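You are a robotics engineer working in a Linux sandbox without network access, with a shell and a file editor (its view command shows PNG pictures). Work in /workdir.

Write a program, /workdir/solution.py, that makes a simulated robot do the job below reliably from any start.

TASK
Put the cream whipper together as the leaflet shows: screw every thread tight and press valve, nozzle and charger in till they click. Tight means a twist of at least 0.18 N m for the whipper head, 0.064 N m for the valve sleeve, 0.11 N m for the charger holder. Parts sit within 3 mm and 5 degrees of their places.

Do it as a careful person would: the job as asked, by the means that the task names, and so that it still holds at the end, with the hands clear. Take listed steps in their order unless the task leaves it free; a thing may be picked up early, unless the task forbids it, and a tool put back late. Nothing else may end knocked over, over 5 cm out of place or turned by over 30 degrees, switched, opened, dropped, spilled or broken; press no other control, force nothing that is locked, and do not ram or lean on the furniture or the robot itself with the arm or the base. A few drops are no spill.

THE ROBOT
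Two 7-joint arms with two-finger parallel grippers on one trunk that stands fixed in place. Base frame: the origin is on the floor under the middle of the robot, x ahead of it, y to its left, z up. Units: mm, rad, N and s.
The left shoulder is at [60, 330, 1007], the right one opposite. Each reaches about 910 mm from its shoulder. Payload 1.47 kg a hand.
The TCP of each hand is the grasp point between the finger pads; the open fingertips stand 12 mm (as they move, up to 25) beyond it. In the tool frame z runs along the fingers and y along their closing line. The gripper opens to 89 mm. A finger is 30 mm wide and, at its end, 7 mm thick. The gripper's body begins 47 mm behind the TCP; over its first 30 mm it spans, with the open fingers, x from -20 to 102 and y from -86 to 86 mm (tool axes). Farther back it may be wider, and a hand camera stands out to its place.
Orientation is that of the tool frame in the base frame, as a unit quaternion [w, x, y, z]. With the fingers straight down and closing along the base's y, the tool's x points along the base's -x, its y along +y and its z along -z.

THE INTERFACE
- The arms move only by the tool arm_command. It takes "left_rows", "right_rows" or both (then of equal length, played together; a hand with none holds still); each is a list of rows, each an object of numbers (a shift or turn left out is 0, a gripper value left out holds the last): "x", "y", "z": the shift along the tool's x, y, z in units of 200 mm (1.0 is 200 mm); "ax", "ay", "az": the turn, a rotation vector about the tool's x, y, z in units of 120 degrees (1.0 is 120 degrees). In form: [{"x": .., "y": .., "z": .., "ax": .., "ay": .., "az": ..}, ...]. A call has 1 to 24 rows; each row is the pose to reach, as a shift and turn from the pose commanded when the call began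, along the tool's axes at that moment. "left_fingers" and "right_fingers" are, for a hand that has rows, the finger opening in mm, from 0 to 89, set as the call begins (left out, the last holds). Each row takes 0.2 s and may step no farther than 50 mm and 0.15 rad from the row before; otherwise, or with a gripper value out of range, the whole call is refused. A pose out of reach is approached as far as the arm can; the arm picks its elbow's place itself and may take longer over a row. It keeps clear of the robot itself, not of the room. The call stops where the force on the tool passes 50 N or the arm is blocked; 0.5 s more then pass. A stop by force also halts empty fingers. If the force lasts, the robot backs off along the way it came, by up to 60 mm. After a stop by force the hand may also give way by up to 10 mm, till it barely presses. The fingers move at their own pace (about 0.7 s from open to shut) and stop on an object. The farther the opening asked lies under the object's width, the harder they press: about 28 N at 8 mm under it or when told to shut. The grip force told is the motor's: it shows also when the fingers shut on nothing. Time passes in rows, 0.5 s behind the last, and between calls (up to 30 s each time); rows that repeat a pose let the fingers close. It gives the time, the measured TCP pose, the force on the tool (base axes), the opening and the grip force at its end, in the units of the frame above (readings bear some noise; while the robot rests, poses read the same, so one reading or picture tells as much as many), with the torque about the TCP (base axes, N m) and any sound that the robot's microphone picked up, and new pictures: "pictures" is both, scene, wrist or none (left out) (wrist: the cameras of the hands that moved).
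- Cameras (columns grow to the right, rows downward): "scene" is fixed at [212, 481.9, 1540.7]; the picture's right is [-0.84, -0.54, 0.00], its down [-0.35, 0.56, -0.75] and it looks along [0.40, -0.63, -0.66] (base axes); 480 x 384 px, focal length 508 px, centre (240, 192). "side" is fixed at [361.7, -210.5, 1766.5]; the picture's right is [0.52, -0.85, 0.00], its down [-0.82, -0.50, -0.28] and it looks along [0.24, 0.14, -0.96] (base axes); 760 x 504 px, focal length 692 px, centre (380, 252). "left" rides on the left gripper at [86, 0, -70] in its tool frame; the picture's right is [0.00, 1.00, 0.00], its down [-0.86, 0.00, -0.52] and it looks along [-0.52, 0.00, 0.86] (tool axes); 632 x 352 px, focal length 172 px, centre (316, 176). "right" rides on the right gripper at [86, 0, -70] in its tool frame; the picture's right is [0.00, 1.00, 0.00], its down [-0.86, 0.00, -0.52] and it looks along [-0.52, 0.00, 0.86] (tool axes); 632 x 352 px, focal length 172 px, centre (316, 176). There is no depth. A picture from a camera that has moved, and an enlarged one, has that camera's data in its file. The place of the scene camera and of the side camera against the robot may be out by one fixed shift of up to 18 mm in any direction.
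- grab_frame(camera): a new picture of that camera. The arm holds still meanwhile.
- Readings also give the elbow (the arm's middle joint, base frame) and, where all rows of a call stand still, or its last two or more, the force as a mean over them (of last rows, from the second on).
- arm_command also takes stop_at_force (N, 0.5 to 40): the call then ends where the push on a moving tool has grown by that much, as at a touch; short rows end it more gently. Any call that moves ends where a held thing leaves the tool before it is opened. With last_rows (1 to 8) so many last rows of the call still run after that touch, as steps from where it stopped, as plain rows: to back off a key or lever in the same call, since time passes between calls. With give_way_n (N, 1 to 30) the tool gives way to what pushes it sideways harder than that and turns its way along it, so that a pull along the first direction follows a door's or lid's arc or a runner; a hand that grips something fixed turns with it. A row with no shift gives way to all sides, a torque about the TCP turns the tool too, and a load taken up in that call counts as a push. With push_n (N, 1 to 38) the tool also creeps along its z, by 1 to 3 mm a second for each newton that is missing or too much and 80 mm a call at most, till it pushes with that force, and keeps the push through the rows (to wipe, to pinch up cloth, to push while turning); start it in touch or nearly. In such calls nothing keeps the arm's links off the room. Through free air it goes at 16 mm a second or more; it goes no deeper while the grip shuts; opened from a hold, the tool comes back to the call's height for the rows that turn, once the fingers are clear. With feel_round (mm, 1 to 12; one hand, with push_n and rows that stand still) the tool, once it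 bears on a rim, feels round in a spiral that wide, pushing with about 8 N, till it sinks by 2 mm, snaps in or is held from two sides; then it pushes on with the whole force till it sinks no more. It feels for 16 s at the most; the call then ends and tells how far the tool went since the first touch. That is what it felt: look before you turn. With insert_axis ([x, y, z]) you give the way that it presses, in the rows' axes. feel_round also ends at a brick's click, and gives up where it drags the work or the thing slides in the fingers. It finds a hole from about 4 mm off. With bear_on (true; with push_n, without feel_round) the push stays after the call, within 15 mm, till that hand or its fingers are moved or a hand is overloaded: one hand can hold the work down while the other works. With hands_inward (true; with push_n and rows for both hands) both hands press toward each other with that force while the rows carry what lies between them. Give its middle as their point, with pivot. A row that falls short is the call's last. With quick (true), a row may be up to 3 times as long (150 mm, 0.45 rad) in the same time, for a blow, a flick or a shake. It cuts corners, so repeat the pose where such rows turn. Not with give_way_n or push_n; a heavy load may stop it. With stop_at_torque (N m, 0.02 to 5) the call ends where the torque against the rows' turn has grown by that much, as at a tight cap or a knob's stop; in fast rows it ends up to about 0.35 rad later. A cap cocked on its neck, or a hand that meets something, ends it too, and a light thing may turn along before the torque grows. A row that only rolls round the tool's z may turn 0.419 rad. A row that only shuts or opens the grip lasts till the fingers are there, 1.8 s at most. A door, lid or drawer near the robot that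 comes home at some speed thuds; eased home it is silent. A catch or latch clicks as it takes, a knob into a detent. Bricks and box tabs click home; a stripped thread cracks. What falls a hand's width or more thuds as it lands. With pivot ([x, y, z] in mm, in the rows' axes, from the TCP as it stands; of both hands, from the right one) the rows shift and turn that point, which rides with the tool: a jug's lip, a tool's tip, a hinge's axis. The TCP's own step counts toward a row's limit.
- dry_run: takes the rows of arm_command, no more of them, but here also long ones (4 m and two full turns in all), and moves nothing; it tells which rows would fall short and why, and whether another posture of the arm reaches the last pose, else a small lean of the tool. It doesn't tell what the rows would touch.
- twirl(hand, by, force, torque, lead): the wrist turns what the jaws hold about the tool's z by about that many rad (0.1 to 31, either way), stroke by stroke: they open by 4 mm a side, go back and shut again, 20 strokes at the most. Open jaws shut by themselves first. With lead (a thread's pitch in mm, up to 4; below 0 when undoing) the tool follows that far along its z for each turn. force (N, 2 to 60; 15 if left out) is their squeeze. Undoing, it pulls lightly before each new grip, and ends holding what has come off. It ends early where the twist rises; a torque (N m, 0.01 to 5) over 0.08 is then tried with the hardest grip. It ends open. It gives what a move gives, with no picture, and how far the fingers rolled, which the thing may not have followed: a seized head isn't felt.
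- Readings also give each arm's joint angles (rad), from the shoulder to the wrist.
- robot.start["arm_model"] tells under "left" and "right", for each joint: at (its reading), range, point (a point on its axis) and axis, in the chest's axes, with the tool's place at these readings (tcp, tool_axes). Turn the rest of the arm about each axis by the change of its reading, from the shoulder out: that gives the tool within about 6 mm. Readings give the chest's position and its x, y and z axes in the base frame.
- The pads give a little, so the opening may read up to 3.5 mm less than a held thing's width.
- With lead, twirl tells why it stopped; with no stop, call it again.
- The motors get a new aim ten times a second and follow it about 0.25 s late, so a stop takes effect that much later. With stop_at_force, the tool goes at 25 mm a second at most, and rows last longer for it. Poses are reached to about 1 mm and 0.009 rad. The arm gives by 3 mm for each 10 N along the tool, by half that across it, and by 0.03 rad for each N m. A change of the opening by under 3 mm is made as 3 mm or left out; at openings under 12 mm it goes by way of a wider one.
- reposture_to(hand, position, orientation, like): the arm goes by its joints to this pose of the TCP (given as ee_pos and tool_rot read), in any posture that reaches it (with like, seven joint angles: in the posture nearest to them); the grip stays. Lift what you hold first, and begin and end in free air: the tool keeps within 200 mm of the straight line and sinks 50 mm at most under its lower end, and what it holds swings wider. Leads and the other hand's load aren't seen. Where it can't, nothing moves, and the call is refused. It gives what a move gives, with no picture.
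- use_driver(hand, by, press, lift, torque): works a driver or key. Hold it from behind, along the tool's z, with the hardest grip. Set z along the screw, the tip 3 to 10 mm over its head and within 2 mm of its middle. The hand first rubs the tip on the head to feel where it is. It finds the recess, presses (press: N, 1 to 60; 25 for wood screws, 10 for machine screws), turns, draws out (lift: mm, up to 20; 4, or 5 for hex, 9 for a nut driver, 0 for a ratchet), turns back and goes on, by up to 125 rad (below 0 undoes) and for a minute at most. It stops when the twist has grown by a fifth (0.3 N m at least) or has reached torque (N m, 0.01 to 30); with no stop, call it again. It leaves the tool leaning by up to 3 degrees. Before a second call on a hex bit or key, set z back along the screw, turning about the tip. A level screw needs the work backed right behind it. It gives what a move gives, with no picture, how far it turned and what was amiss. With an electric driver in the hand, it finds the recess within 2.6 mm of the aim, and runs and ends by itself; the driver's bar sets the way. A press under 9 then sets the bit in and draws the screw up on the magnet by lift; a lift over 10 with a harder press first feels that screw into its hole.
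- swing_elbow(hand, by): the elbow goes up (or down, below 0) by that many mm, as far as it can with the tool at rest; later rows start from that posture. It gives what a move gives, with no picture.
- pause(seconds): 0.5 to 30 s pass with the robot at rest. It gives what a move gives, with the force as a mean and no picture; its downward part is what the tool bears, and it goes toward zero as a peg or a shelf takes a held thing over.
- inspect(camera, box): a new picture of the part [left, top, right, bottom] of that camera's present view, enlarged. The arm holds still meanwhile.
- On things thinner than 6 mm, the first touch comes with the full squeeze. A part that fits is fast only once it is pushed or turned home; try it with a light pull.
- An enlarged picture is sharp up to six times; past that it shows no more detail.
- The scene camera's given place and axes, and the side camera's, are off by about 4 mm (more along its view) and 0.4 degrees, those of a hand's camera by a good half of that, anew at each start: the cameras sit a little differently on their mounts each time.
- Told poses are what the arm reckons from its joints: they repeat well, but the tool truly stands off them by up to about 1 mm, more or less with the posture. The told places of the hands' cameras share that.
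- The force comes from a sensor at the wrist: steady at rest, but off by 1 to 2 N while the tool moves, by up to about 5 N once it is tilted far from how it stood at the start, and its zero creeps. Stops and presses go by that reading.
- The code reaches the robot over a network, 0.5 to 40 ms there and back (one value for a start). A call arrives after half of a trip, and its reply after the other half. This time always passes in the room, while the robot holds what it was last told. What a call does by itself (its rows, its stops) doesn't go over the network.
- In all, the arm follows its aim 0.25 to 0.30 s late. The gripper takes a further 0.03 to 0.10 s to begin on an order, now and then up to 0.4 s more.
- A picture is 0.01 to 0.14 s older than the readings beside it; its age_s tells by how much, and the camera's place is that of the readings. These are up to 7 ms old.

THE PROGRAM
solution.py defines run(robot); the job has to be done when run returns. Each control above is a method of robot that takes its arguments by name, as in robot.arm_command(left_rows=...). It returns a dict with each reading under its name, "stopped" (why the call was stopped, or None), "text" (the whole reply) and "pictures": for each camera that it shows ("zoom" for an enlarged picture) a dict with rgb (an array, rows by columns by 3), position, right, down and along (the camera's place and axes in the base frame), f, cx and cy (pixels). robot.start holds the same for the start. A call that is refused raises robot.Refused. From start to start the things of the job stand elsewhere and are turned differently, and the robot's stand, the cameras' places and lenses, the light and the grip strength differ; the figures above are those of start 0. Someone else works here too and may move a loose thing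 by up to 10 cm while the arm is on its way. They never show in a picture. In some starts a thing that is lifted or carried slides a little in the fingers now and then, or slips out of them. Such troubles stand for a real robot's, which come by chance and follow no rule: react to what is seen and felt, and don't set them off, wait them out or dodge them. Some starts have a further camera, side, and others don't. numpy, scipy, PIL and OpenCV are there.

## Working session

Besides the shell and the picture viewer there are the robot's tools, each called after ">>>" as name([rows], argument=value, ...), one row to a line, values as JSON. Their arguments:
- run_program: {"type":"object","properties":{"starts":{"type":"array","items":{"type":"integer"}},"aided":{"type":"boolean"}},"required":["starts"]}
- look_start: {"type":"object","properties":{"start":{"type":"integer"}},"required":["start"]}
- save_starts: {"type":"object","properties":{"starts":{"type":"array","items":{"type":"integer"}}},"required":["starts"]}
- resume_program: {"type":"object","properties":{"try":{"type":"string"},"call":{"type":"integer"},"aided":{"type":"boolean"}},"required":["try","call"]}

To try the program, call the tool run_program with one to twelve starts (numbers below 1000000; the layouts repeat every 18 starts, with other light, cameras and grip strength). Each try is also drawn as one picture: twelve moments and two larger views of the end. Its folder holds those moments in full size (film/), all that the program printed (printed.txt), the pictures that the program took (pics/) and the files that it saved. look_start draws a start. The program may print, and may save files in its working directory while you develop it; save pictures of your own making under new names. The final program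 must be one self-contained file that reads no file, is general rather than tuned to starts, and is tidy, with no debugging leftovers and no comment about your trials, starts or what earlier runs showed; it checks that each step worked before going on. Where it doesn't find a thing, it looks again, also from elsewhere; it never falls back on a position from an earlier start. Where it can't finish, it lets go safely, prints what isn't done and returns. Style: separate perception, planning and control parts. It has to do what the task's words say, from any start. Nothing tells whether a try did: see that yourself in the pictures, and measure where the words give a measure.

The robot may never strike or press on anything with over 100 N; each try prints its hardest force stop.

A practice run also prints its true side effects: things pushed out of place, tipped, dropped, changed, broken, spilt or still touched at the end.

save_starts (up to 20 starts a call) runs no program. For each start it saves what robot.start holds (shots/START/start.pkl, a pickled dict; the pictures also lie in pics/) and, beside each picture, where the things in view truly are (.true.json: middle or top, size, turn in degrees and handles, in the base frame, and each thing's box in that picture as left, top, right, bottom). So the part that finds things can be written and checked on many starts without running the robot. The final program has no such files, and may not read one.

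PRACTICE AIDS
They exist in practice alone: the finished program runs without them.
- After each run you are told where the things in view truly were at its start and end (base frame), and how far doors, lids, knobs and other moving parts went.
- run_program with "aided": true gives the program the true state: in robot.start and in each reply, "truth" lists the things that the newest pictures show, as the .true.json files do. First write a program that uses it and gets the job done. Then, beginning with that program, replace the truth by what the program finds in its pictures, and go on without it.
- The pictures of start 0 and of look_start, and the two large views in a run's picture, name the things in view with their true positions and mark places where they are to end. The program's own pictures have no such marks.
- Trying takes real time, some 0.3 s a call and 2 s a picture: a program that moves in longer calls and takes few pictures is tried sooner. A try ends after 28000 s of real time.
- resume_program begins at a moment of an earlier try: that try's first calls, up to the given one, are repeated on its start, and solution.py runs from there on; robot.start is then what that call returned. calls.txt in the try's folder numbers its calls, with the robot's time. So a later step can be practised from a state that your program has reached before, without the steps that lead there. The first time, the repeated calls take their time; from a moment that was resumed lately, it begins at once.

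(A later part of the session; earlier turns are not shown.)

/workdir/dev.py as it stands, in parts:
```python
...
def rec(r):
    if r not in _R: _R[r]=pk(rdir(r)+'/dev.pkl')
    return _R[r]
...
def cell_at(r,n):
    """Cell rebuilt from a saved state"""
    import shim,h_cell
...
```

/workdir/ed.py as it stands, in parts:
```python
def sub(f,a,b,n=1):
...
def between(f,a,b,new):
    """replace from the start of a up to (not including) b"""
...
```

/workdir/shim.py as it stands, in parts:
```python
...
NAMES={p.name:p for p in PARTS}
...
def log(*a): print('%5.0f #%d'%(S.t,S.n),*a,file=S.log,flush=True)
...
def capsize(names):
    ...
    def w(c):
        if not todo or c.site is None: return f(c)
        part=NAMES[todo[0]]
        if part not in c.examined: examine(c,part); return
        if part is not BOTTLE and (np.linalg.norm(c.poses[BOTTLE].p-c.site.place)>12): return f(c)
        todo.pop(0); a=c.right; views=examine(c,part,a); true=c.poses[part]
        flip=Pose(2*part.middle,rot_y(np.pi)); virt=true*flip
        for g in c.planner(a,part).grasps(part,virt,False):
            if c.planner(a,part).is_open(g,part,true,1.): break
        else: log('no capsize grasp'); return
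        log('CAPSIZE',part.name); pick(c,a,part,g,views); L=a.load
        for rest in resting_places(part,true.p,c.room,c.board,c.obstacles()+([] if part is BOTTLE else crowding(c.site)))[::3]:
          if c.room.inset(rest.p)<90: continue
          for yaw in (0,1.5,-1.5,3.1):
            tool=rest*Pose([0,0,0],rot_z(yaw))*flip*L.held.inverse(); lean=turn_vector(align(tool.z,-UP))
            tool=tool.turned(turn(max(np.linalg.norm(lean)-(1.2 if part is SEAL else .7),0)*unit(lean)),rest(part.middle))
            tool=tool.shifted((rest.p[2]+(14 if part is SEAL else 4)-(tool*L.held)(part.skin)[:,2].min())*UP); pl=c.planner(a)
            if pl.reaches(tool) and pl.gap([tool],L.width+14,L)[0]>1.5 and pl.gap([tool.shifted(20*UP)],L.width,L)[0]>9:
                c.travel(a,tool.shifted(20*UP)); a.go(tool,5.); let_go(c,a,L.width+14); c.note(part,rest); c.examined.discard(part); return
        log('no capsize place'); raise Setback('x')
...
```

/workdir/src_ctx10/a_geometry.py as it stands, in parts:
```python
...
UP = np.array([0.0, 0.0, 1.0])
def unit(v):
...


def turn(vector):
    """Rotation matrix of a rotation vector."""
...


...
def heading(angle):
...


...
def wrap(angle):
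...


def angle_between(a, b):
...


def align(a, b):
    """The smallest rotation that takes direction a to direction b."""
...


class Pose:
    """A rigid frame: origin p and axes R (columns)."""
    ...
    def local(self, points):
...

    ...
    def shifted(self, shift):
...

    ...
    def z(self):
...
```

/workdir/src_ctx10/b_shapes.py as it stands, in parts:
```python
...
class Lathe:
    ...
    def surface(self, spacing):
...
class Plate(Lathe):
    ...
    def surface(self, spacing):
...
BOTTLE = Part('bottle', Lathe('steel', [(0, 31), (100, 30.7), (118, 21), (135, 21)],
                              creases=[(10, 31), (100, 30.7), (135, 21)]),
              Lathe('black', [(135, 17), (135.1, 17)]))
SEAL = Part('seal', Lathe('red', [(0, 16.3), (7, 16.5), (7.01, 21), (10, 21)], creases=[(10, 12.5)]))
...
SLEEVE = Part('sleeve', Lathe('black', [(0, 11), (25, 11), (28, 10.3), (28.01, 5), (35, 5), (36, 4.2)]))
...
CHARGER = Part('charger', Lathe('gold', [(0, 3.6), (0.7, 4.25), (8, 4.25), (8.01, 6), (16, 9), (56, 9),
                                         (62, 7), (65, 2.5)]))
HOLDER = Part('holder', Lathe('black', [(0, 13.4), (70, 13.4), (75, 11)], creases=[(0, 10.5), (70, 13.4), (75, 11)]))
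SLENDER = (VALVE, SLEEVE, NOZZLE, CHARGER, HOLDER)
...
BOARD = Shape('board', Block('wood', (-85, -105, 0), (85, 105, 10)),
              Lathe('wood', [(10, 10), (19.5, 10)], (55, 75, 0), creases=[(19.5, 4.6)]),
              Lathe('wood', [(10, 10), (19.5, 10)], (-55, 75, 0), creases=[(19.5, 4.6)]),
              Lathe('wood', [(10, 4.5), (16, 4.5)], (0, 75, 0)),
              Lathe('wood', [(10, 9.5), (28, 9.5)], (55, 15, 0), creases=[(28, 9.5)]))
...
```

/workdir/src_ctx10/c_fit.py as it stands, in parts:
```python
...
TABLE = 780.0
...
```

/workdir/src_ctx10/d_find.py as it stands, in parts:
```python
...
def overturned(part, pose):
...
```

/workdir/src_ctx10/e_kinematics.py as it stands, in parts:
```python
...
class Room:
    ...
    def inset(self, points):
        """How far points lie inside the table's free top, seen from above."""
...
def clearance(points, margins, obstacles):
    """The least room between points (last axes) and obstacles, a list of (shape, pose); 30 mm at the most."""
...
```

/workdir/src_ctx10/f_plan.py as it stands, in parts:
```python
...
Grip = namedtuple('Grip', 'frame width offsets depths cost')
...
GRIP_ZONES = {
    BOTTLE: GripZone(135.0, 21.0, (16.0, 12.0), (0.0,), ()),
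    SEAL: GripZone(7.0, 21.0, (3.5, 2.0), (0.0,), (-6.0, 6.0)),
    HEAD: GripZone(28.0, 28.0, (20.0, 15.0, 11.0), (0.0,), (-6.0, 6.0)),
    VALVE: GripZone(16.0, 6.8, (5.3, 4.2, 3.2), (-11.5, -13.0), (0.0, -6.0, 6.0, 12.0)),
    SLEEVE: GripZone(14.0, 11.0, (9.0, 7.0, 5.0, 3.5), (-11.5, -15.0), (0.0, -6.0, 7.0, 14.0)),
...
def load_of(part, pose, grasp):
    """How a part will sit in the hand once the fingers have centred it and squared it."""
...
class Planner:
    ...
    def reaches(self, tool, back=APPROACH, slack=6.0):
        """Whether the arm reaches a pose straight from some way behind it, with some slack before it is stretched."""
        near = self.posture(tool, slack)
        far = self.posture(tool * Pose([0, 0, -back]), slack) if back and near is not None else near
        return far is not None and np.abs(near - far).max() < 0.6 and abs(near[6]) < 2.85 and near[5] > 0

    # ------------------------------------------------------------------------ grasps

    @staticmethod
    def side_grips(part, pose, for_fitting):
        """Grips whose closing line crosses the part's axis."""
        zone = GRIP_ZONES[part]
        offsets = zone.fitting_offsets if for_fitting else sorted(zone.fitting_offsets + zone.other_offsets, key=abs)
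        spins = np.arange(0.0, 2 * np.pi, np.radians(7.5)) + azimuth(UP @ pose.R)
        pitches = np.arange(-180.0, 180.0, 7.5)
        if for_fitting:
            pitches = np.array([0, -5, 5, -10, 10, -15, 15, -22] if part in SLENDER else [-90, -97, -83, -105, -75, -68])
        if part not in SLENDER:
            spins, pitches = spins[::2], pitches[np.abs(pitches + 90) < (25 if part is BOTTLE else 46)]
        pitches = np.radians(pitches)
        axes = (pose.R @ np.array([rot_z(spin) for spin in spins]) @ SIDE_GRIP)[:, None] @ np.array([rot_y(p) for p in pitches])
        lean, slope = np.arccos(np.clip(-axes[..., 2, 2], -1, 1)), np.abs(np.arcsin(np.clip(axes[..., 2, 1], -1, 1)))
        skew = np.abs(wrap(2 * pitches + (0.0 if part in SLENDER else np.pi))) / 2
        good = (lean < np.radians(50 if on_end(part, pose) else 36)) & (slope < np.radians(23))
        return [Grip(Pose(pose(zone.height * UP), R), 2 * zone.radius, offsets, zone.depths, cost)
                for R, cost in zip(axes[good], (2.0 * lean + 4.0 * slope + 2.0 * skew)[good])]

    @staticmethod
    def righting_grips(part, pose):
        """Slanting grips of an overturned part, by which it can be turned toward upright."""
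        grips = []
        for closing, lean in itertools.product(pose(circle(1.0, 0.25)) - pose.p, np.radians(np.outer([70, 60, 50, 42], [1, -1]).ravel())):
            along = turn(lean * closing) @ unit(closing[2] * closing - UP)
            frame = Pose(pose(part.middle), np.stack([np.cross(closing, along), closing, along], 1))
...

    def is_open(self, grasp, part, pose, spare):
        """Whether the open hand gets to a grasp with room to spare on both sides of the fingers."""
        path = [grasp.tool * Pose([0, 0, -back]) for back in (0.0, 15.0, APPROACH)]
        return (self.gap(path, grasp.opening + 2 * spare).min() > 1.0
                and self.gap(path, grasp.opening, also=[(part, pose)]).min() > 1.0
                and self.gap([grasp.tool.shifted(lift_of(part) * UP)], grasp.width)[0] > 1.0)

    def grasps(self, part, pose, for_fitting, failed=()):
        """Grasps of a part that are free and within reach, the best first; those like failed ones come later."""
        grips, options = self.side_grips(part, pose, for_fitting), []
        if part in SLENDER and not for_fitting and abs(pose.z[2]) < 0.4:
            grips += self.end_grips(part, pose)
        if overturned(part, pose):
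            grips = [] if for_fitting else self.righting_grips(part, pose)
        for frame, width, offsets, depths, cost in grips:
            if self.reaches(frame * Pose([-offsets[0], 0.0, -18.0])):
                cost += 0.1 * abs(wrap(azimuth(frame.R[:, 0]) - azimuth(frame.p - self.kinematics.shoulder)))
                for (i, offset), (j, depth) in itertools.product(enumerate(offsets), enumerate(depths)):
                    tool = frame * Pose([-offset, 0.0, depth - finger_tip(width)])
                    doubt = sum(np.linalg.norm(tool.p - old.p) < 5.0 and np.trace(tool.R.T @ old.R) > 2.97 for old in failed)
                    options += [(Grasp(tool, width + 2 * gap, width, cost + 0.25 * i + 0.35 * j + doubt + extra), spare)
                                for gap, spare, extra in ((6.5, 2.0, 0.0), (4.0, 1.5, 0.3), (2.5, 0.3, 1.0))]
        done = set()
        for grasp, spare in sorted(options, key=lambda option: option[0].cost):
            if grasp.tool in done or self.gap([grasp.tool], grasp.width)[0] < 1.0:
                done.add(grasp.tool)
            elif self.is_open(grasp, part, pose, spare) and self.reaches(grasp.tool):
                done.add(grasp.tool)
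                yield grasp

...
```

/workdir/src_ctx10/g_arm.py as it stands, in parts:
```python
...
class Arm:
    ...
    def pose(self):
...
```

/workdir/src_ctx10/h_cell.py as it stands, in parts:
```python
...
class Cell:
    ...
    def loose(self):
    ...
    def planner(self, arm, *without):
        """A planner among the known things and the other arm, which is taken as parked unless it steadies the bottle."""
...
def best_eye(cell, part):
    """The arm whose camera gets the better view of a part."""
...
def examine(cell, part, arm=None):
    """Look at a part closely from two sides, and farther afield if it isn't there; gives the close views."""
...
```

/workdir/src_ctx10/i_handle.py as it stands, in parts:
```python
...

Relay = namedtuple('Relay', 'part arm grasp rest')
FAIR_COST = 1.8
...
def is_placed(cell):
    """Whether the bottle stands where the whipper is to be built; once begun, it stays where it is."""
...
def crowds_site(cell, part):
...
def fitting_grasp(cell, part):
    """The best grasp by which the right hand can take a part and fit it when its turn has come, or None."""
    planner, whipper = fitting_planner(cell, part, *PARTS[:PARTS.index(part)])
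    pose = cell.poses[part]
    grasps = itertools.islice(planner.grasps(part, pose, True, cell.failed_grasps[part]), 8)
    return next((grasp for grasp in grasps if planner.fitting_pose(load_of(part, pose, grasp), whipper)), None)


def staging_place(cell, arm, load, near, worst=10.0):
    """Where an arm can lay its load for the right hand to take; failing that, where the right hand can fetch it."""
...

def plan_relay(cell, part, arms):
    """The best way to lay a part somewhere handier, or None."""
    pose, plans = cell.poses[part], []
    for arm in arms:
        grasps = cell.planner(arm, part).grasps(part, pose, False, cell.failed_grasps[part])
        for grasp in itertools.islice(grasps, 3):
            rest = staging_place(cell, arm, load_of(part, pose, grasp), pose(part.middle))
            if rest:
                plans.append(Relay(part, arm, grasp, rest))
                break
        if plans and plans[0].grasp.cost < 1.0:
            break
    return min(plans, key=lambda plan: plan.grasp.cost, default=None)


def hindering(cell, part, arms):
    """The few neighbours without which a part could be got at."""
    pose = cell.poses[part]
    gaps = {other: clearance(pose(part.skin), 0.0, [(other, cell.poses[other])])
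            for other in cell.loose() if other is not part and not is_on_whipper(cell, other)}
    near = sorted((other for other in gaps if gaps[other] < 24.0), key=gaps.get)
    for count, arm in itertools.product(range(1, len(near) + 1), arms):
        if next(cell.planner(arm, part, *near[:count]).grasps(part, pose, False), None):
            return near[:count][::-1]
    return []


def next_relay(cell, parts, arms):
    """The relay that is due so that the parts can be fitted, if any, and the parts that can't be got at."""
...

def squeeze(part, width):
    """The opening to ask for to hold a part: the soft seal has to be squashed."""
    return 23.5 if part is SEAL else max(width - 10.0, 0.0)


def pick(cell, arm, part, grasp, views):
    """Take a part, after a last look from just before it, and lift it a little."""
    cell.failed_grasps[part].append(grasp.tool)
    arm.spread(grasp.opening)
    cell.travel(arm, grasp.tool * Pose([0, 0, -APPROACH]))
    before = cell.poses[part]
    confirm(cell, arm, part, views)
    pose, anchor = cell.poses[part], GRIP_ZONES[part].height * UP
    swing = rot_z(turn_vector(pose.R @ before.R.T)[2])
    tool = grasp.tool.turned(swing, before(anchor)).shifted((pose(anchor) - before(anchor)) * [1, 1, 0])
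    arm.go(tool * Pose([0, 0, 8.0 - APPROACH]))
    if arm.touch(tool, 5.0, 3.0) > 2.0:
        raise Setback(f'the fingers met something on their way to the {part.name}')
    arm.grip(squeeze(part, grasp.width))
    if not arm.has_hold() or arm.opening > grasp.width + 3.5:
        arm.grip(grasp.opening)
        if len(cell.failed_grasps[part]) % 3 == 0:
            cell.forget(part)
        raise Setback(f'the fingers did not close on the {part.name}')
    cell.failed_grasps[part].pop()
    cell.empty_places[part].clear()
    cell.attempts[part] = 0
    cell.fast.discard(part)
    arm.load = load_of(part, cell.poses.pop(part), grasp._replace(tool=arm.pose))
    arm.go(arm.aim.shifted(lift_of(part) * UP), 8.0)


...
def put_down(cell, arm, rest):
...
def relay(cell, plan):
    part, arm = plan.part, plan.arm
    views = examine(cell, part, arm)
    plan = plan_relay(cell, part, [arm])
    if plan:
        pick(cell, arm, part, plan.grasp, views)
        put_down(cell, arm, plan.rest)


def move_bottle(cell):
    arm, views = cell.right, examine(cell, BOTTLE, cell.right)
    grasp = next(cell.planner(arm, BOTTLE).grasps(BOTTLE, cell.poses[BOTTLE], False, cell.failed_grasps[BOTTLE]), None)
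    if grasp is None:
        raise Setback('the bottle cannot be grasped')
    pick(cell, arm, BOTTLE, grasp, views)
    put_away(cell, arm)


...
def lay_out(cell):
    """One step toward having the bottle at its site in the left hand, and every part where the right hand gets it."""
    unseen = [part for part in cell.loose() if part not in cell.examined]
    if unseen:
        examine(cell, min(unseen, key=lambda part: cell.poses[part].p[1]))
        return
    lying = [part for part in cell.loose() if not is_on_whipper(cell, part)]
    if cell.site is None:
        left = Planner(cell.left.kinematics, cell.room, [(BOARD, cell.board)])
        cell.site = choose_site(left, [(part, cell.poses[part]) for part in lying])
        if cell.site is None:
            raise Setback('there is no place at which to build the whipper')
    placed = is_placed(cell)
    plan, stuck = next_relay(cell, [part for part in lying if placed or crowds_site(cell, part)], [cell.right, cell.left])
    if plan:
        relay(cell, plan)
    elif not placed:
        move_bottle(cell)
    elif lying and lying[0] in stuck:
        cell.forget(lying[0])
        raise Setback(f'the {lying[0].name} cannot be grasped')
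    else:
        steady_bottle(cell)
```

```bash
cd /workdir && cat > gs.py <<'E'
"""share of rest poses (beside leaflet / bottle / board) that have a grasp"""
import sys,time
from dev import *
from j_job import *
run,n,where,N=sys.argv[1],int(sys.argv[2]),sys.argv[3],int(sys.argv[4])
c=cell_at(run,n); c.steadying=False; rng=np.random.default_rng(0)
for p in c.loose(): c.poses.pop(p,None)
print('front',c.room.front,'leaflet',c.room.leaflet.p,'bottle',c.poses[BOTTLE].p)
for part in (VALVE,SLEEVE,NOZZLE,CHARGER,HOLDER):
    bad=[]; t0=time.time()
    for k in range(N):
        yaw=np.pi/2*rng.choice([1,-1])+rng.normal()*0.5 if where!='bottle' else rng.uniform(-3.2,3.2)
        R=align(UP,heading(yaw)); pose=Pose((TABLE+part.radius)*UP-R@part.middle,R); gap=rng.choice([0,0,3,8,15,25])
        if where=='leaflet':
            y=rng.uniform(-190,170); pose=pose.shifted(c.room.leaflet([0,y,0])*[1,1,0]); pose=pose.shifted([-c.room.leaflet.local(pose(part.skin))[:,0].max()-gap,0,0])
        elif where=='recess':
            y=rng.uniform(-330,-230); pose=pose.shifted(c.room.leaflet([rng.uniform(-30,40),y,0])*[1,1,0])
        else:
            ob=(BOTTLE,c.poses[BOTTLE]) if where=='bottle' else (BOARD,c.board); d=heading(rng.uniform(-3.2,3.2)); pose=pose.shifted(ob[1].p*[1,1,0]+d*(40 if where=='bottle' else 70))
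            while clearance(pose(part.skin),0.,[ob])<gap: pose=pose.shifted(0.5*d)
        c.poses[part]=pose; g=None
        for arm in (c.right,c.left):
            g=g or next(c.planner(arm,part).grasps(part,pose,False),None)
        if g is None: bad.append('g%d y%.0f a%.0f'%(gap,pose.p[1],np.degrees(wrap(2*(yaw-np.pi/2))/2)))
    c.poses.pop(part); print(part.name,len(bad),'/',N,'%.0fs'%(time.time()-t0),'; '.join(bad),flush=True)
E
grep -n "LEAFLET_HALF_WIDTH =" src/*.py; (python gs.py 052_start69 345 leaflet 16 > /tmp/a.txt &  python gs.py 052_start69 345 bottle 12; python gs.py 052_start69 345 board 12; wait; cat /tmp/a.txt)
```

```text
src/b_shapes.py:231:LEAFLET_HALF_WIDTH = 210.0
front 448.0 leaflet [ 760.1 -167.1  780. ] bottle [ 579.9 -336.1  780. ]
valve 9 / 12 13s g8 y-355 a-40; g0 y-299 a-87; g8 y-296 a61; g8 y-321 a-74; g0 y-295 a-81; g0 y-315 a-29; g0 y-297 a-83; g0 y-316 a-36; g3 y-326 a47
sleeve 8 / 12 15s g3 y-346 a-9; g0 y-316 a-64; g0 y-354 a31; g0 y-317 a53; g0 y-292 a-63; g0 y-318 a15; g0 y-368 a-72; g3 y-332 a-9
nozzle 6 / 12 10s g0 y-383 a-61; g0 y-346 a41; g15 y-371 a-43; g3 y-346 a5; g3 y-379 a15; g15 y-333 a-4
charger 5 / 12 9s g0 y-289 a83; g0 y-396 a65; g8 y-320 a-76; g3 y-285 a-78; g0 y-295 a-87
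holder 0 / 12 4s 
front 448.0 leaflet [ 760.1 -167.1  780. ] bottle [ 579.9 -336.1  780. ]
valve 3 / 12 8s g0 y119 a-15; g0 y114 a-16; g0 y56 a30
sleeve 1 / 12 3s g25 y184 a42
nozzle 1 / 12 4s g0 y139 a30
charger 1 / 12 4s g25 y149 a40
holder 0 / 12 2s 
front 448.0 leaflet [ 760.1 -167.1  780. ] bottle [ 579.9 -336.1  780. ]
valve 12 / 16 8s g8 y-331 a-4; g0 y-39 a-15; g8 y-152 a27; g0 y-152 a-16; g0 y-356 a30; g0 y-135 a-19; g8 y-9 a3; g15 y-298 a-6; g15 y-234 a6; g3 y-32 a-4; g3 y-232 a-36; g8 y-206 a22
sleeve 7 / 16 7s g0 y-88 a38; g0 y-354 a-0; g3 y-177 a11; g8 y-97 a9; g0 y-211 a38; g3 y-194 a-18; g3 y-116 a-31
nozzle 9 / 16 7s g0 y-52 a30; g8 y-38 a25; g0 y-119 a18; g0 y-334 a-17; g0 y-347 a41; g3 y6 a33; g8 y-288 a2; g0 y-140 a7; g3 y-146 a38
charger 6 / 16 6s g3 y-310 a11; g0 y-359 a-23; g0 y-235 a-3; g3 y-109 a15; g0 y-79 a-7; g3 y-123 a-13
holder 0 / 16 5s 
```

```bash
cd /workdir && sed -n 1,233p src/b_shapes.py | grep -n "def surface" -A14 | head -70; sed -n 165,233p src/b_shapes.py; cat ed.py
```

```text
23:    def surface(self, spacing):
24-        heights = np.union1d(self.heights, np.arange(self.heights[0], self.heights[-1], spacing))
25-        rings = list(zip(heights, np.interp(heights, self.heights, self.radii)))
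26-        rings += [(self.heights[end], radius) for end in (0, -1) for radius in np.arange(0, self.radii[end], spacing)]
27-        return self.frame(np.vstack([radius * circle(radius, spacing) + height * UP for height, radius in rings]))
28-
29-    def curves(self, eye, spacing):
30-        """Rows of point, tangent, outward direction and crease flag for all that may show as an edge."""
31-        eye, rows = self.frame.local(eye), []
32-        rings = [(h, r, 0) for h, r in zip(self.heights, self.radii)] + [(h, r, 1) for h, r in self.creases]
33-        for height, radius, is_crease in rings:
34-            out = circle(radius, spacing)
35-            rows.append(np.c_[radius * out + height * UP, np.cross(UP, out), out, np.full(len(out), is_crease)])
36-        for h0, h1, r0, r1 in zip(self.heights, self.heights[1:], self.radii, self.radii[1:]):
37-            cosine = (r0 + (r1 - r0) / (h1 - h0) * (eye[2] - h0)) / max(np.hypot(eye[0], eye[1]), 1e-6)
--
56:    def surface(self, spacing):
57-        points = super().surface(spacing)
58-        return points + np.sign(points) * self.stretch
59-
60-    def curves(self, eye, spacing):
61-        rows = [super().curves(eye, spacing)]
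62-        rows[0][:, :3] += np.sign(rows[0][:, :3]) * self.stretch
63-        sides = [heading(quarter * np.pi / 2) for quarter in range(4)]
64-        for (height, radius), out in itertools.product(zip(self.heights, self.radii), sides):
65-            middle, along = out * (self.stretch + radius) + height * UP, np.cross(UP, out) * self.stretch
66-            rows.append(segment(middle - along, middle + along, out, spacing, False))
67-        return np.vstack(rows)
68-
69-
70-class Block:
--
82:    def surface(self, spacing):
83-        steps = [np.linspace(-1, 1, int(2 * half / spacing) + 2) for half in self.half]
84-        grid = np.stack(np.meshgrid(*steps), -1).reshape(-1, 3)
85-        return self.centre + self.half * grid[np.abs(grid).max(axis=1) == 1]
86-
87-    def curves(self, eye, spacing):
88-        rows = []
89-        for axis in range(3):
90-            for signs in ((1, 1), (1, -1), (-1, 1), (-1, -1)):
91-                out, along = np.insert(signs, axis, 0), self.half * np.eye(3)[axis]
92-                middle = self.centre + self.half * out
93-                rows.append(segment(middle - along, middle + along, unit(out), spacing, False))
94-        return np.vstack(rows)
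95-
96-
--
127:    def surface(self, spacing):
128-        return np.vstack([solid.surface(spacing) for solid in self.solids])
129-
130-    def hides(self, points, eye):
131-        """Which points have the thing between them and the eye, all in the thing's frame."""
132-        return self.distance(points[:, None] + self.RAY * unit(eye - points)[:, None]).min(axis=1) < -0.06
133-
134-    def outline(self, pose, eye, spacing):
135-        """The edges seen from an eye; their outward directions are square to the line of sight."""
136-        eye, found = pose.local(eye), []
137-        for solid in self.solids:
138-            rows = solid.curves(eye, spacing)
139-            points, crease, sight = rows[:, :3], rows[:, 9] > 0, unit(eye - rows[:, :3])
140-            grazing = solid.distance(points[:, None] - self.RAY * sight[:, None]).min(axis=1) > -0.06
141-            normal = unit(np.cross(rows[:, 3:6], sight))
    """A soft part, pressed to some width along a direction."""

    def __init__(self, part, direction, width):
        self.part, self.middle = part, part.middle
        self.squash = np.eye(3) - (1.0 - width / (2 * part.radius)) * np.outer(direction, direction)

    def outline(self, pose, eye, spacing):
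        outline = self.part.outline(pose, eye, spacing)
        return outline._replace(points=pose.p + (outline.points - pose.p) @ self.squash,
                                tangents=unit(outline.tangents @ self.squash),
                                outward=unit(outline.outward @ np.linalg.inv(self.squash)))


class Assembly:
    """Parts joined into one body; members are (part, pose in the body's frame) pairs."""

    def __init__(self, members):
        self.members, self.middle = members, members[-1][1].p * UP

    def outline(self, pose, eye, spacing):
        pieces = []
        for part, place in self.members:
            outline = part.outline(pose * place, eye, spacing)
            for other, other_place in self.members:
                if other is not part and len(outline.points):
                    frame = pose * other_place
                    shown = ~other.hides(frame.local(outline.points), frame.local(eye))
                    outline = Outline(*(column[shown] for column in outline))
            pieces.append(outline)
        return Outline(*map(np.concatenate, zip(*pieces)))


COLOURS = ('red', 'blue', 'gold', 'black', 'white', 'steel', 'wood')
VALVE_BOSS = np.array([-16.0, 0.0, 40.0])
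CHARGER_BOSS = np.array([15.0, 0.0, 40.0])

BOTTLE = Part('bottle', Lathe('steel', [(0, 31), (100, 30.7), (118, 21), (135, 21)],
                              creases=[(10, 31), (100, 30.7), (135, 21)]),
              Lathe('black', [(135, 17), (135.1, 17)]))
SEAL = Part('seal', Lathe('red', [(0, 16.3), (7, 16.5), (7.01, 21), (10, 21)], creases=[(10, 12.5)]))
HEAD = Part('head', Lathe('steel', [(0, 28), (28, 27.7)], creases=[(0, 22.5), (28, 27.7)]),
            Lathe('gold', [(-12, 7), (-0.8, 7), (0, 6.3)], VALVE_BOSS),
            Lathe('gold', [(-12, 9), (-0.8, 9), (0, 8.3)], CHARGER_BOSS),
            rod('black', (0, 12, 31), (0, 33, 33), 3.2), rod('black', (0, 35, 30), (0, 45, 10), 3.2))
VALVE = Part('valve', Lathe('blue', [(0, 3), (1.3, 4), (10, 4), (10.01, 6.8), (21, 6.8), (22, 6)], creases=[(22, 5.6)]))
SLEEVE = Part('sleeve', Lathe('black', [(0, 11), (25, 11), (28, 10.3), (28.01, 5), (35, 5), (36, 4.2)]))
NOZZLE = Part('nozzle', Lathe('white', [(0, 9), (16, 9), (36, 5.8)], creases=[(36, 3.4)]))
CHARGER = Part('charger', Lathe('gold', [(0, 3.6), (0.7, 4.25), (8, 4.25), (8.01, 6), (16, 9), (56, 9),
                                         (62, 7), (65, 2.5)]))
HOLDER = Part('holder', Lathe('black', [(0, 13.4), (70, 13.4), (75, 11)], creases=[(0, 10.5), (70, 13.4), (75, 11)]))
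SLENDER = (VALVE, SLEEVE, NOZZLE, CHARGER, HOLDER)
PARTS = (BOTTLE, SEAL, HEAD) + SLENDER

# Where each part ends in the whipper's frame, and how far above that it first meets its mate.
Seat = namedtuple('Seat', 'place entry')
SEATS = {BOTTLE: Seat(Pose([0, 0, 0]), 0.0), SEAL: Seat(Pose([0, 0, 128]), 7.0), HEAD: Seat(Pose([0, 0, 120]), 18.0),
         VALVE: Seat(Pose([-16, 0, 150]), 10.0), SLEEVE: Seat(Pose([-16, 0, 148]), 24.0),
         NOZZLE: Seat(Pose([-16, 0, 176]), 8.0), CHARGER: Seat(Pose([15, 0, 152]), 8.0),
         HOLDER: Seat(Pose([15, 0, 148]), 69.0)}

BOARD = Shape('board', Block('wood', (-85, -105, 0), (85, 105, 10)),
              Lathe('wood', [(10, 10), (19.5, 10)], (55, 75, 0), creases=[(19.5, 4.6)]),
              Lathe('wood', [(10, 10), (19.5, 10)], (-55, 75, 0), creases=[(19.5, 4.6)]),
              Lathe('wood', [(10, 4.5), (16, 4.5)], (0, 75, 0)),
              Lathe('wood', [(10, 9.5), (28, 9.5)], (55, 15, 0), creases=[(28, 9.5)]))
SCALE = Shape('scale', Plate('white', [(13.5, 20), (18, 20)], (90, 65)))
LEAFLET_HALF_WIDTH = 210.0
LEAFLET = Shape('leaflet', Block('white', (0, -LEAFLET_HALF_WIDTH, 0), (4, LEAFLET_HALF_WIDTH, 297)))
LEAFLET_SLOPE = Pose([0, 0, 4], rot_y(np.radians(30.0)))
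def sub(f,a,b,n=1):
    import glob
    f=glob.glob(f'/workdir/src/{f}_*.py')[0] if len(f)==1 else f
    s=open(f).read(); assert s.count(a)>=1,(f,a); assert n==0 or s.count(a)==n,(f,a,s.count(a)); open(f,'w').write(s.replace(a,b))
def between(f,a,b,new):
    """replace from the start of a up to (not including) b"""
    import glob
    f=glob.glob(f'/workdir/src/{f}_*.py')[0] if len(f)==1 else f
    s=open(f).read(); assert s.count(a)==1,(f,a,s.count(a)); i=s.index(a); j=s.index(b,i+1) if b else len(s); open(f,'w').write(s[:i]+new+s[j:])
```

```bash
cd /workdir && grep -n "for_fitting\|\.grasps(" src/*.py shim.py dry.py xs.py | grep -v "^src/f_plan" ; cat > /tmp/e.py <<'E'
from ed import *
between('f','''    @staticmethod
    def end_grips''','''    def is_open''','''    @staticmethod
    def pinch_grips(part, pose, step):
        """Grips of a lying part between its ends or, with the closing line turned in steps, between two corners."""
        grips, skin, normal = [], pose(part.surface(1.5)), unit(UP - pose.z[2] * pose.z)
        for skew, lean in itertools.product(np.arange(0.0, 360.0, step), (0, 12, -12, 20, -20, 28, -28, 36, -36)):
            closing = turn(np.radians(skew) * normal) @ pose.z
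            along = turn(np.radians(lean) * closing) @ unit(closing[2] * closing - UP)
            R, reach = np.stack([np.cross(closing, along), closing, along], 1), skin @ closing
            a, b = (skin[np.abs(reach - end) < 0.3].mean(axis=0) for end in (reach.min(), reach.max()))
            aside, width, deeper = np.abs((b - a) @ R)
            offsets = [offset for offset in (0.0, -6.0, 6.0, -10.0, 10.0, -12.5, 12.5) if abs(offset) + aside / 2 < 13.0]
            if offsets and aside < 0.6 * width:
                depths = deeper / 2 + np.array([part.radius - 2.5, 3.0, 1.0])
                cost = 1.0 + 2.0 * np.radians(abs(lean)) + 4.0 * aside / width
                grips.append(Grip(Pose((a + b) / 2, R), width, offsets, depths, cost))
        return grips

''')
sub('f','''    def grasps(self, part, pose, for_fitting, failed=()):
        """Grasps of a part that are free and within reach, the best first; those like failed ones come later."""
        grips, options = self.side_grips(part, pose, for_fitting), []
        if part in SLENDER and not for_fitting and abs(pose.z[2]) < 0.4:
            grips += self.end_grips(part, pose)
        if overturned(part, pose):
            grips = [] if for_fitting else self.righting_grips(part, pose)
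''','''    def grasps(self, part, pose, purpose, failed=()):
        """Grasps of a part that are free and within reach, the best first; those like failed ones come later.

        The purpose is to 'fit' the part, to 'move' it or, with any hold that may do, to 'free' it from a corner.
        """
        grips, options = self.side_grips(part, pose, purpose == 'fit'), []
        if part in SLENDER and purpose != 'fit' and abs(pose.z[2]) < 0.4:
            grips += self.pinch_grips(part, pose, 15.0 if purpose == 'free' else 180.0)
        if overturned(part, pose):
            grips = [] if purpose == 'fit' else self.righting_grips(part, pose)
''')
sub('i',"Relay = namedtuple('Relay', 'part arm grasp rest')","Relay = namedtuple('Relay', 'part arm purpose grasp rest')")
sub('i',"planner.grasps(part, pose, True,","planner.grasps(part, pose, 'fit',")
sub('i',"def plan_relay(cell, part, arms):","def plan_relay(cell, part, arms, purpose='move'):")
sub('i',"grasps(part, pose, False, cell.failed_grasps[part])","grasps(part, pose, purpose, cell.failed_grasps[part])")
sub('i',"Relay(part, arm, grasp, rest)","Relay(part, arm, purpose, grasp, rest)")
sub('i',".grasps(part, pose, False), None)",".grasps(part, pose, 'move'), None)")
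sub('i',"plan = plan_relay(cell, part, [arm])","plan = plan_relay(cell, part, [arm], plan.purpose)")
sub('i',"cell.poses[BOTTLE], False, cell","cell.poses[BOTTLE], 'move', cell")
sub('i','''def squeeze(part, width):
    """The opening to ask for to hold a part: the soft seal has to be squashed."""
    return 23.5 if part is SEAL else max(width - 10.0, 0.0)
''','''def squeeze(part):
    """The opening to ask for to hold a part, even if it turns in the fingers: the soft seal has to be squashed."""
    return 23.5 if part is SEAL else 2 * GRIP_ZONES[part].radius - 10.0
''')
sub('i',"squeeze(part, grasp.width)","squeeze(part)")
sub('i','''    placed = is_placed(cell)
    plan, stuck = next_relay(cell, [part for part in lying if placed or crowds_site(cell, part)], [cell.right, cell.left])
    if plan:
        relay(cell, plan)
    elif not placed:
        move_bottle(cell)
    elif lying and lying[0] in stuck:
''','''    placed, arms = is_placed(cell), [cell.right, cell.left]
    plan, stuck = next_relay(cell, [part for part in lying if placed or crowds_site(cell, part)], arms)
    cornered = placed and not plan and lying and lying[0] in stuck
    if cornered:
        plan = plan_relay(cell, lying[0], arms, 'free')
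    if plan:
        relay(cell, plan)
    elif not placed:
        move_bottle(cell)
    elif cornered:
''')
sub('/workdir/shim.py',"grasps(part,virt,False)","grasps(part,virt,'move')")
sub('/workdir/gs.py',"grasps(part,pose,False)","grasps(part,pose,'free')")
E
PYTHONPATH=. python /tmp/e.py; (python gs.py 052_start69 345 leaflet 16 > /tmp/a.txt &  python gs.py 052_start69 345 bottle 12; python gs.py 052_start69 345 board 12; wait; cat /tmp/a.txt)
```

```text
src/i_handle.py:38:    grasps = itertools.islice(planner.grasps(part, pose, True, cell.failed_grasps[part]), 8)
src/i_handle.py:58:        grasps = cell.planner(arm, part).grasps(part, pose, False, cell.failed_grasps[part])
src/i_handle.py:76:        if next(cell.planner(arm, part, *near[:count]).grasps(part, pose, False), None):
src/i_handle.py:175:    grasp = next(cell.planner(arm, BOTTLE).grasps(BOTTLE, cell.poses[BOTTLE], False, cell.failed_grasps[BOTTLE]), None)
shim.py:152:        for g in c.planner(a,part).grasps(part,virt,False):
front 448.0 leaflet [ 760.1 -167.1  780. ] bottle [ 579.9 -336.1  780. ]
valve 9 / 12 31s g8 y-355 a-40; g0 y-299 a-87; g8 y-296 a61; g8 y-321 a-74; g0 y-295 a-81; g0 y-315 a-29; g0 y-297 a-83; g0 y-316 a-36; g3 y-326 a47
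sleeve 1 / 12 18s g3 y-346 a-9
nozzle 3 / 12 14s g0 y-383 a-61; g0 y-346 a41; g3 y-346 a5
charger 2 / 12 10s g0 y-289 a83; g0 y-396 a65
holder 0 / 12 7s 
front 448.0 leaflet [ 760.1 -167.1  780. ] bottle [ 579.9 -336.1  780. ]
valve 0 / 12 5s 
sleeve 0 / 12 5s 
nozzle 0 / 12 4s 
charger 1 / 12 5s g25 y149 a40
holder 0 / 12 4s 
front 448.0 leaflet [ 760.1 -167.1  780. ] bottle [ 579.9 -336.1  780. ]
valve 8 / 16 14s g8 y-331 a-4; g0 y-39 a-15; g0 y-152 a-16; g0 y-356 a30; g0 y-135 a-19; g8 y-9 a3; g3 y-32 a-4; g3 y-232 a-36
sleeve 1 / 16 8s g0 y-211 a38
nozzle 4 / 16 9s g0 y-119 a18; g0 y-334 a-17; g0 y-347 a41; g0 y-140 a7
charger 4 / 16 8s g3 y-310 a11; g0 y-359 a-23; g0 y-79 a-7; g3 y-123 a-13
holder 0 / 16 5s 
```

```bash
cd /workdir && cat > ng.py <<'E'
from dev import *
from j_job import *
import time
def show(c,part):
    c.steadying=False
    for purpose in ('move','free'):
        t=time.time(); p=plan_relay(c,part,[c.right,c.left],purpose)
        print(part.name,c.poses[part].p,purpose,p and (p.arm.side,'cost %.1f'%p.grasp.cost,'w%.1f'%p.grasp.width,p.grasp.opening,'lean %.0f'%np.degrees(angle_between(p.grasp.tool.z,-UP)),p.grasp.tool.local(c.poses[part](part.middle)),p.rest.p),'%.0fs'%(time.time()-t))
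c=cell_at('052_start69',360); part=VALVE
f=[f for f in rec('052_start69')['fits'] if f[2]==[358,360]][0]; c.poses[part]=Pose(*f[3]); show(c,part)
c=cell_at('045_start66',9999); print(c.fitted[-1].name,c.T['holder'])
for yaw in range(0,180,30):
    R=align(UP,heading(np.radians(yaw))); c.poses[HOLDER]=Pose(np.array(c.T['holder']['centre'])-R@HOLDER.middle,R); print(yaw,c.room.inset(c.poses[HOLDER](HOLDER.skin)).min().round(),end=' '); show(c,HOLDER)
E
python ng.py
```

```text
valve [ 737.8 -268.6  786.6] move ('right', 'cost 2.7', 'w22.0', np.float64(35.00000000000007), 'lean 12', array([-6., -0., 24.]), array([ 657. , -260.5,  786.8])) 1s
valve [ 737.8 -268.6  786.6] free ('right', 'cost 2.7', 'w22.0', np.float64(35.00000000000007), 'lean 12', array([-6., -0., 24.]), array([ 657. , -260.5,  786.8])) 1s
charger {'name': 'charger holder', 'centre': [852.0, -339.0, 794.0], 'size': [27.0, 27.0, 75.0], 'yaw': -11.0, 'tilt': 90, 'foot_top_z': [775.0, 812.0], 'n': 894}
0 -22.0 holder [ 814.5 -339.   794. ] move None 0s
holder [ 814.5 -339.   794. ] free None 0s
30 -23.0 holder [ 819.5 -357.8  794. ] move None 0s
holder [ 819.5 -357.8  794. ] free ('right', 'cost 3.9', 'w26.6', np.float64(34.58164543570814), 'lean 20', array([-14.3,  -0. ,  22.3]), array([ 711. , -431. ,  793.4])) 1s
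60 -13.0 holder [ 833.2 -371.5  794. ] move None 0s
holder [ 833.2 -371.5  794. ] free None 0s
90 1.0 holder [ 852.  -376.5  794. ] move None 0s
holder [ 852.  -376.5  794. ] free None 0s
120 -14.0 holder [ 870.8 -371.5  794. ] move None 0s
holder [ 870.8 -371.5  794. ] free None 0s
150 -23.0 holder [ 884.5 -357.8  794. ] move None 0s
holder [ 884.5 -357.8  794. ] free None 0s
```

```bash
cd /workdir && cat shim_solution.py && cat >> shim.py <<'E'
def pinches(names):
    """dev: move parts by diagonal pinches"""
    f=J.lay_out; todo=list(names)
    def w(c):
        if c.site is None: return f(c)
        if not todo: raise KeyboardInterrupt
        name,lo,hi=todo.pop(0); part=NAMES[name]; a=best_eye(c,part); views=examine(c,part,a); pose=c.poses[part]
        for g in c.planner(a,part).grasps(part,pose,'free'):
            sk=np.degrees(np.arccos(abs(g.tool.R[:,1]@pose.z)))
            if lo<sk<hi and angle_between(g.tool.z,-UP)>0.15:
                rest=staging_place(c,a,load_of(part,pose,g),pose(part.middle)+[0,40,0])
                if rest: break
        else: log('no pinch',name); return
        log('PINCH',name,'skew%.0f w%.1f'%(sk,g.width)); pick(c,a,part,g,views); put_down(c,a,rest); examine(c,part,a)
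    J.lay_out=w
E
cat > solution.py <<'E'
import sys; sys.path.insert(0,'/workdir')
import shim
shim.pinches([(n,lo,lo+15) for lo in (20,40,55) for n in ('valve','nozzle','sleeve','charger')])
def run(robot): shim.run(robot)
E
```

```text
import sys; sys.path[:0]=['/workdir']
import shim
def run(robot): shim.run(robot)
```

>>> run_program(starts=[86,87], aided=true)

```text
start 86: the program ran to its end; ended at 354 s after 226 calls; force stops 0; side effects: none; picture: runs/054_start86/film.png
truly, at the start (base frame, mm): whipper bottle middle [661.0, -144.0, 847.0], turned -82.0 degrees; red seal middle [741.0, -31.0, 785.0], turned -120.0 degrees; whipper head middle [647.0, 96.0, 810.0], turned -36.0 degrees; blue valve middle [519.0, -7.0, 787.0], turned 119.0 degrees; valve sleeve middle [610.0, -76.0, 791.0], turned 98.0 degrees; star nozzle middle [726.0, 137.0, 799.0], turned 128.0 degrees; cream charger middle [607.0, 298.0, 789.0], turned 111.0 degrees; charger holder middle [524.0, 36.0, 793.0], turned 47.0 degrees
truly, at the end (base frame, mm): whipper bottle middle [629.0, -290.0, 847.0], turned -82.0 degrees; red seal middle [741.0, -31.0, 785.0], turned -120.0 degrees; whipper head middle [659.0, 97.0, 810.0], turned -32.0 degrees; blue valve middle [598.0, -96.0, 787.0], turned -180.0 degrees; valve sleeve middle [578.0, -33.0, 791.0], turned 0.0 degrees; star nozzle middle [675.0, -29.0, 788.0], turned 112.0 degrees; cream charger middle [607.0, 298.0, 789.0], turned 111.0 degrees; charger holder middle [524.0, 36.0, 793.0], turned 47.0 degrees; whipper parts board middle [653.0, 126.0, 794.0], turned -87.0 degrees; kitchen scale tare button middle [804.0, 165.0, 799.0], slid to -0.0 (shut 0.0, open 2.0); kitchen scale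 middle [890.0, 220.0, 789.0], turned -90.0 degrees
truly, parts that move: kitchen scale tare button slides from 0 (shut) to 2 (open) mm: -0 at the start, -0 to -0 on the way, -0 at the end
/workdir/shim.py:174: RuntimeWarning: invalid value encountered in arccos
  sk=np.degrees(np.arccos(abs(g.tool.R[:,1]@pose.z)))

start 87: the program ran to its end; ended at 351 s after 229 calls; force stops 0; side effects: none; picture: runs/054_start87/film.png
truly, at the start (base frame, mm): whipper bottle middle [658.0, -165.0, 847.0], turned -74.0 degrees; red seal middle [557.0, -202.0, 785.0], turned 78.0 degrees; whipper head middle [514.0, -58.0, 800.0], turned 81.0 degrees; blue valve middle [676.0, -86.0, 787.0], turned 116.0 degrees; valve sleeve middle [721.0, -65.0, 791.0], turned 73.0 degrees; star nozzle middle [480.0, 21.0, 788.0], turned -178.0 degrees; cream charger middle [477.0, 102.0, 789.0], turned 48.0 degrees; charger holder middle [467.0, 197.0, 793.0], turned -86.0 degrees; whipper parts board middle [595.0, 75.0, 794.0], turned -90.0 degrees
truly, at the end (base frame, mm): whipper bottle middle [578.0, -335.0, 847.0], turned -74.0 degrees; red seal middle [557.0, -202.0, 785.0], turned 78.0 degrees; whipper head middle [514.0, -58.0, 800.0], turned 81.0 degrees; blue valve middle [652.0, 0.0, 797.0], turned 91.0 degrees; valve sleeve middle [567.0, -95.0, 791.0], turned -134.0 degrees; star nozzle middle [544.0, -106.0, 788.0], turned -156.0 degrees; cream charger middle [588.0, 0.0, 799.0], turned 0.0 degrees; charger holder middle [467.0, 197.0, 793.0], turned -86.0 degrees; whipper parts board middle [596.0, 75.0, 794.0], turned -90.0 degrees; leaflet middle [855.0, -165.0, 913.0], turned -90.0 degrees; kitchen scale tare button middle [754.0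, 115.0, 799.0], slid to -0.0 (shut 0.0, open 2.0); kitchen scale middle [840.0, 170.0, 789.0], turned -90.0 degrees
truly, parts that move: kitchen scale tare button slides from 0 (shut) to 2 (open) mm: -0 at the start, -0 to -0 on the way, -0 at the end
/workdir/shim.py:174: RuntimeWarning: invalid value encountered in arccos
  sk=np.degrees(np.arccos(abs(g.tool.R[:,1]@pose.z)))
```

```bash
cd /workdir && python lg.py 54 | grep -v "survey\|confirm\|^.*room" | cut -c1-130 | awk '/PINCH|no pinch|holds|PUT|>>|heard|STOP|==/{print; if(/PUT/)f=1; next} f&&/see/{print; f=0}'
```

```text
== 054_start86
bot0.0 > <#79 !the valve has moved.> <#91 STOP stopped in row 13 (right hand): the held thing left the tool ['take_route', 'travel
== 054_start87
bot0.0 > <#207 no pinch sleeve> <#212 no pinch charger> <#216 no pinch valve> <#221 no pinch nozzle> <#225 no pinch sleeve> <#229 
```

```bash
cd /workdir && cat runs/054_start8*/log.txt | cut -c1-130 | awk '/PINCH|no pinch|holds|PUT|>>|heard|STOP|END/{print; if(/PUT/)f=1; next} f&&/see/{print; f=0}'
```

```text
   81 #67   holds w42.8 f27.9
   81 #67 PUT [ 627.5 -290.   847.5]
   95 #76   see valve at [517.9  -7.3 786.8] tilt90 az29 ERR[-1.1 -0.3 -0.2] t90 s0.99 [73, 76]
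   95 #76 PINCH valve skew30 w23.4
  102 #79 >> Setback: the valve has moved.
  109 #83 PINCH nozzle skew30 w38.4
  125 #91   STOP stopped in row 13 (right hand): the held thing left the tool ['take_route', 'travel', 'put_down']
  126 #92 >> Setback: stopped in row 13 (right hand): the held thing left the tool.
  133 #97 PINCH sleeve skew30 w38.5
  168 #116 no pinch charger
  182 #128 PINCH valve skew45 w21.6
  215 #148 PINCH nozzle skew45 w35.7
  248 #169 PINCH sleeve skew45 w36.0
  285 #190 no pinch charger
  292 #195 no pinch valve
  300 #199 no pinch nozzle
  308 #203 PINCH sleeve skew60 w32.3
  354 #226 no pinch charger
  354 #226 END real 247s cpu 73s
   92 #73   holds w42.8 f27.8
   92 #73 PUT [ 578.  -335.   847.5]
  106 #81   see valve at [676.4 -85.8 786.8] tilt90 az-157 ERR[ 0.4  0.2 -0.2] t90 s0.98 [79, 81]
  106 #81 PINCH valve skew30 w23.4
  138 #103 PINCH nozzle skew30 w38.4
  170 #122 PINCH sleeve skew30 w38.4
  200 #142 PINCH charger skew30 w59.0
  235 #161 PINCH valve skew45 w21.5
  270 #182 PINCH nozzle skew45 w35.7
  307 #207 no pinch sleeve
  316 #212 no pinch charger
  326 #216 no pinch valve
  336 #221 no pinch nozzle
  343 #225 no pinch sleeve
  351 #229 no pinch charger
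  351 #229 END real 259s cpu 88s
```

```bash
cd /workdir && grep -h "grip<pick" runs/054_start8*/trace.txt | cut -d' ' -f1,3,5- | sed 's/.*Tz//' | tr '\n' ';'; echo; grep -h "see" runs/054_start8*/log.txt | cut -c1-110 | sed -n 10,200p | grep -v "bottle\|head\|seal\|holder" | cut -c7-75
```

```text
0.000 w42.8/28.1   ;0.000 w11.6/15.8   ;0.010 w38.4/28.1   ;0.000 w13.6/22.2   ;0.010 w16.8/20.9   ;-0.010 w21.6/23.3   ;0.000 w21.6/26.1   ;0.000 w42.8/27.9   ;0.000 w22.9/27.7   ;-0.010 w38.1/27.9   ;0.010 w38.4/27.8   ;0.000 w17.7/22.5   ;0.000 w13.6/24.6   ;-0.010 w16.1/23.0   ;
#83   see nozzle at [725.3 137.2 799. ] tilt90 az126 ERR[-0.7  0.2 -0
#97   see sleeve at [609.2 -75.5 790.9] tilt90 az-172 ERR[-0.8  0.5 -
#112   see sleeve at [619.6 -28.6 791. ] tilt90 az31 ERR[-0.4  0.4 -0
#116   see charger at [606.5 297.9 789. ] tilt90 az21 ERR[-0.5 -0.1 -
#120   see valve NONE [118, 120]
#124   see valve at [560.3 -76.1 786.8] tilt90 az43 ERR[-0.7 -0.1 -0.
#128   see valve at [560.8 -75.8 786.8] tilt90 az44 ERR[-0.2  0.2 -0.
#144   see valve at [597.6 -95.8 786.6] tilt90 az90 ERR[-0.4  0.2 -0.
#148   see nozzle at [674.7   3.  789. ] tilt90 az132 ERR[-0.3 -0.   
#165   see nozzle at [674.6 -28.9 788.6] tilt99 az-0 ERR[-0.4  0.1  0
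#169   see sleeve at [619.7 -28.6 791. ] tilt90 az30 ERR[-0.3  0.4 -0
#185   see sleeve at [599.6 -12.  791. ] tilt90 az-90 ERR[-0.4 -0.  -
#190   see charger at [606.4 297.8 789. ] tilt90 az21 ERR[-0.6 -0.2 -
#195   see valve at [597.7 -95.2 786.6] tilt90 az90 ERR[-0.3  0.8 -0.
#199   see nozzle at [674.6 -28.8 788.6] tilt99 az-0 ERR[-0.4  0.2  0
#203   see sleeve at [599.6 -11.9 791. ] tilt90 az-90 ERR[-0.4  0.1 -
#221   see sleeve at [577.1 -32.8 791. ] tilt90 az91 ERR[-0.9  0.2 -0
#226   see charger at [606.5 297.9 789. ] tilt90 az21 ERR[-0.5 -0.1 -
#36   see valve at [676.2 -85.7 786.8] tilt90 az-154 ERR[ 0.2  0.3 -0
#40   see sleeve at [720.5 -64.8 790.9] tilt90 az163 ERR[-0.5  0.2 -0
#50   see nozzle at [479.5  20.7 788.9] tilt90 az92 ERR[-0.5 -0.3  0.
#54   see charger at [476.8 102.  789. ] tilt90 az137 ERR[-0.2  0.  -
#81   see valve at [676.4 -85.8 786.8] tilt90 az-157 ERR[ 0.4  0.2 -0
#98   see valve at [666.1 -56.9 786.7] tilt90 az-121 ERR[-0.9  1.1 -0
#103   see nozzle at [479.8  20.6 788.9] tilt90 az93 ERR[-0.2 -0.4  0
#118   see nozzle at [548.9  39.9 799. ] tilt90 az30 ERR[-0.1 -0.1  1
#122   see sleeve at [720.3 -64.9 790.9] tilt90 az164 ERR[-0.7  0.1 -
#138   see sleeve at [625.  -91.1 791. ] tilt90 az35 ERR[-0.  -0.1 -0
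#142   see charger at [477.  102.1 789. ] tilt90 az137 ERR[-0.   0.1 
#157   see charger at [587.8   0.1 798.9] tilt90 az90 ERR[-0.2  0.1 -
#161   see valve at [666.  -57.1 786.7] tilt90 az-121 ERR[-1.   0.9 -
#178   see valve at [651.1   0.5 796.7] tilt90 az-180 ERR[-0.9  0.5 -
#182   see nozzle at [549.6  41.3 798.6] tilt99 az30 ERR[-1.4  1.3  0
#198   see nozzle at [ 543.2 -105.4  789. ] tilt90 az-67 ERR[-0.8  0.
#202   see sleeve at [565.8 -94.6 790.9] tilt90 az136 ERR[-1.2  0.4 -
#207   see sleeve at [565.4 -95.6 790.9] tilt90 az135 ERR[-1.6 -0.6 -
#212   see charger at [588.1   0.3 798.9] tilt90 az90 ERR[ 0.1  0.3 -
#216   see valve at [651.3   0.1 796.7] tilt90 az-179 ERR[-0.7  0.1 -
#221   see nozzle at [ 543.5 -107.2  789. ] tilt90 az-66 ERR[-0.5 -1.
#225   see sleeve at [566.4 -95.1 790.9] tilt90 az138 ERR[-0.6 -0.1 -
#229   see charger at [587.3   0.6 798.9] tilt90 az90 ERR[-0.7  0.6 -
```

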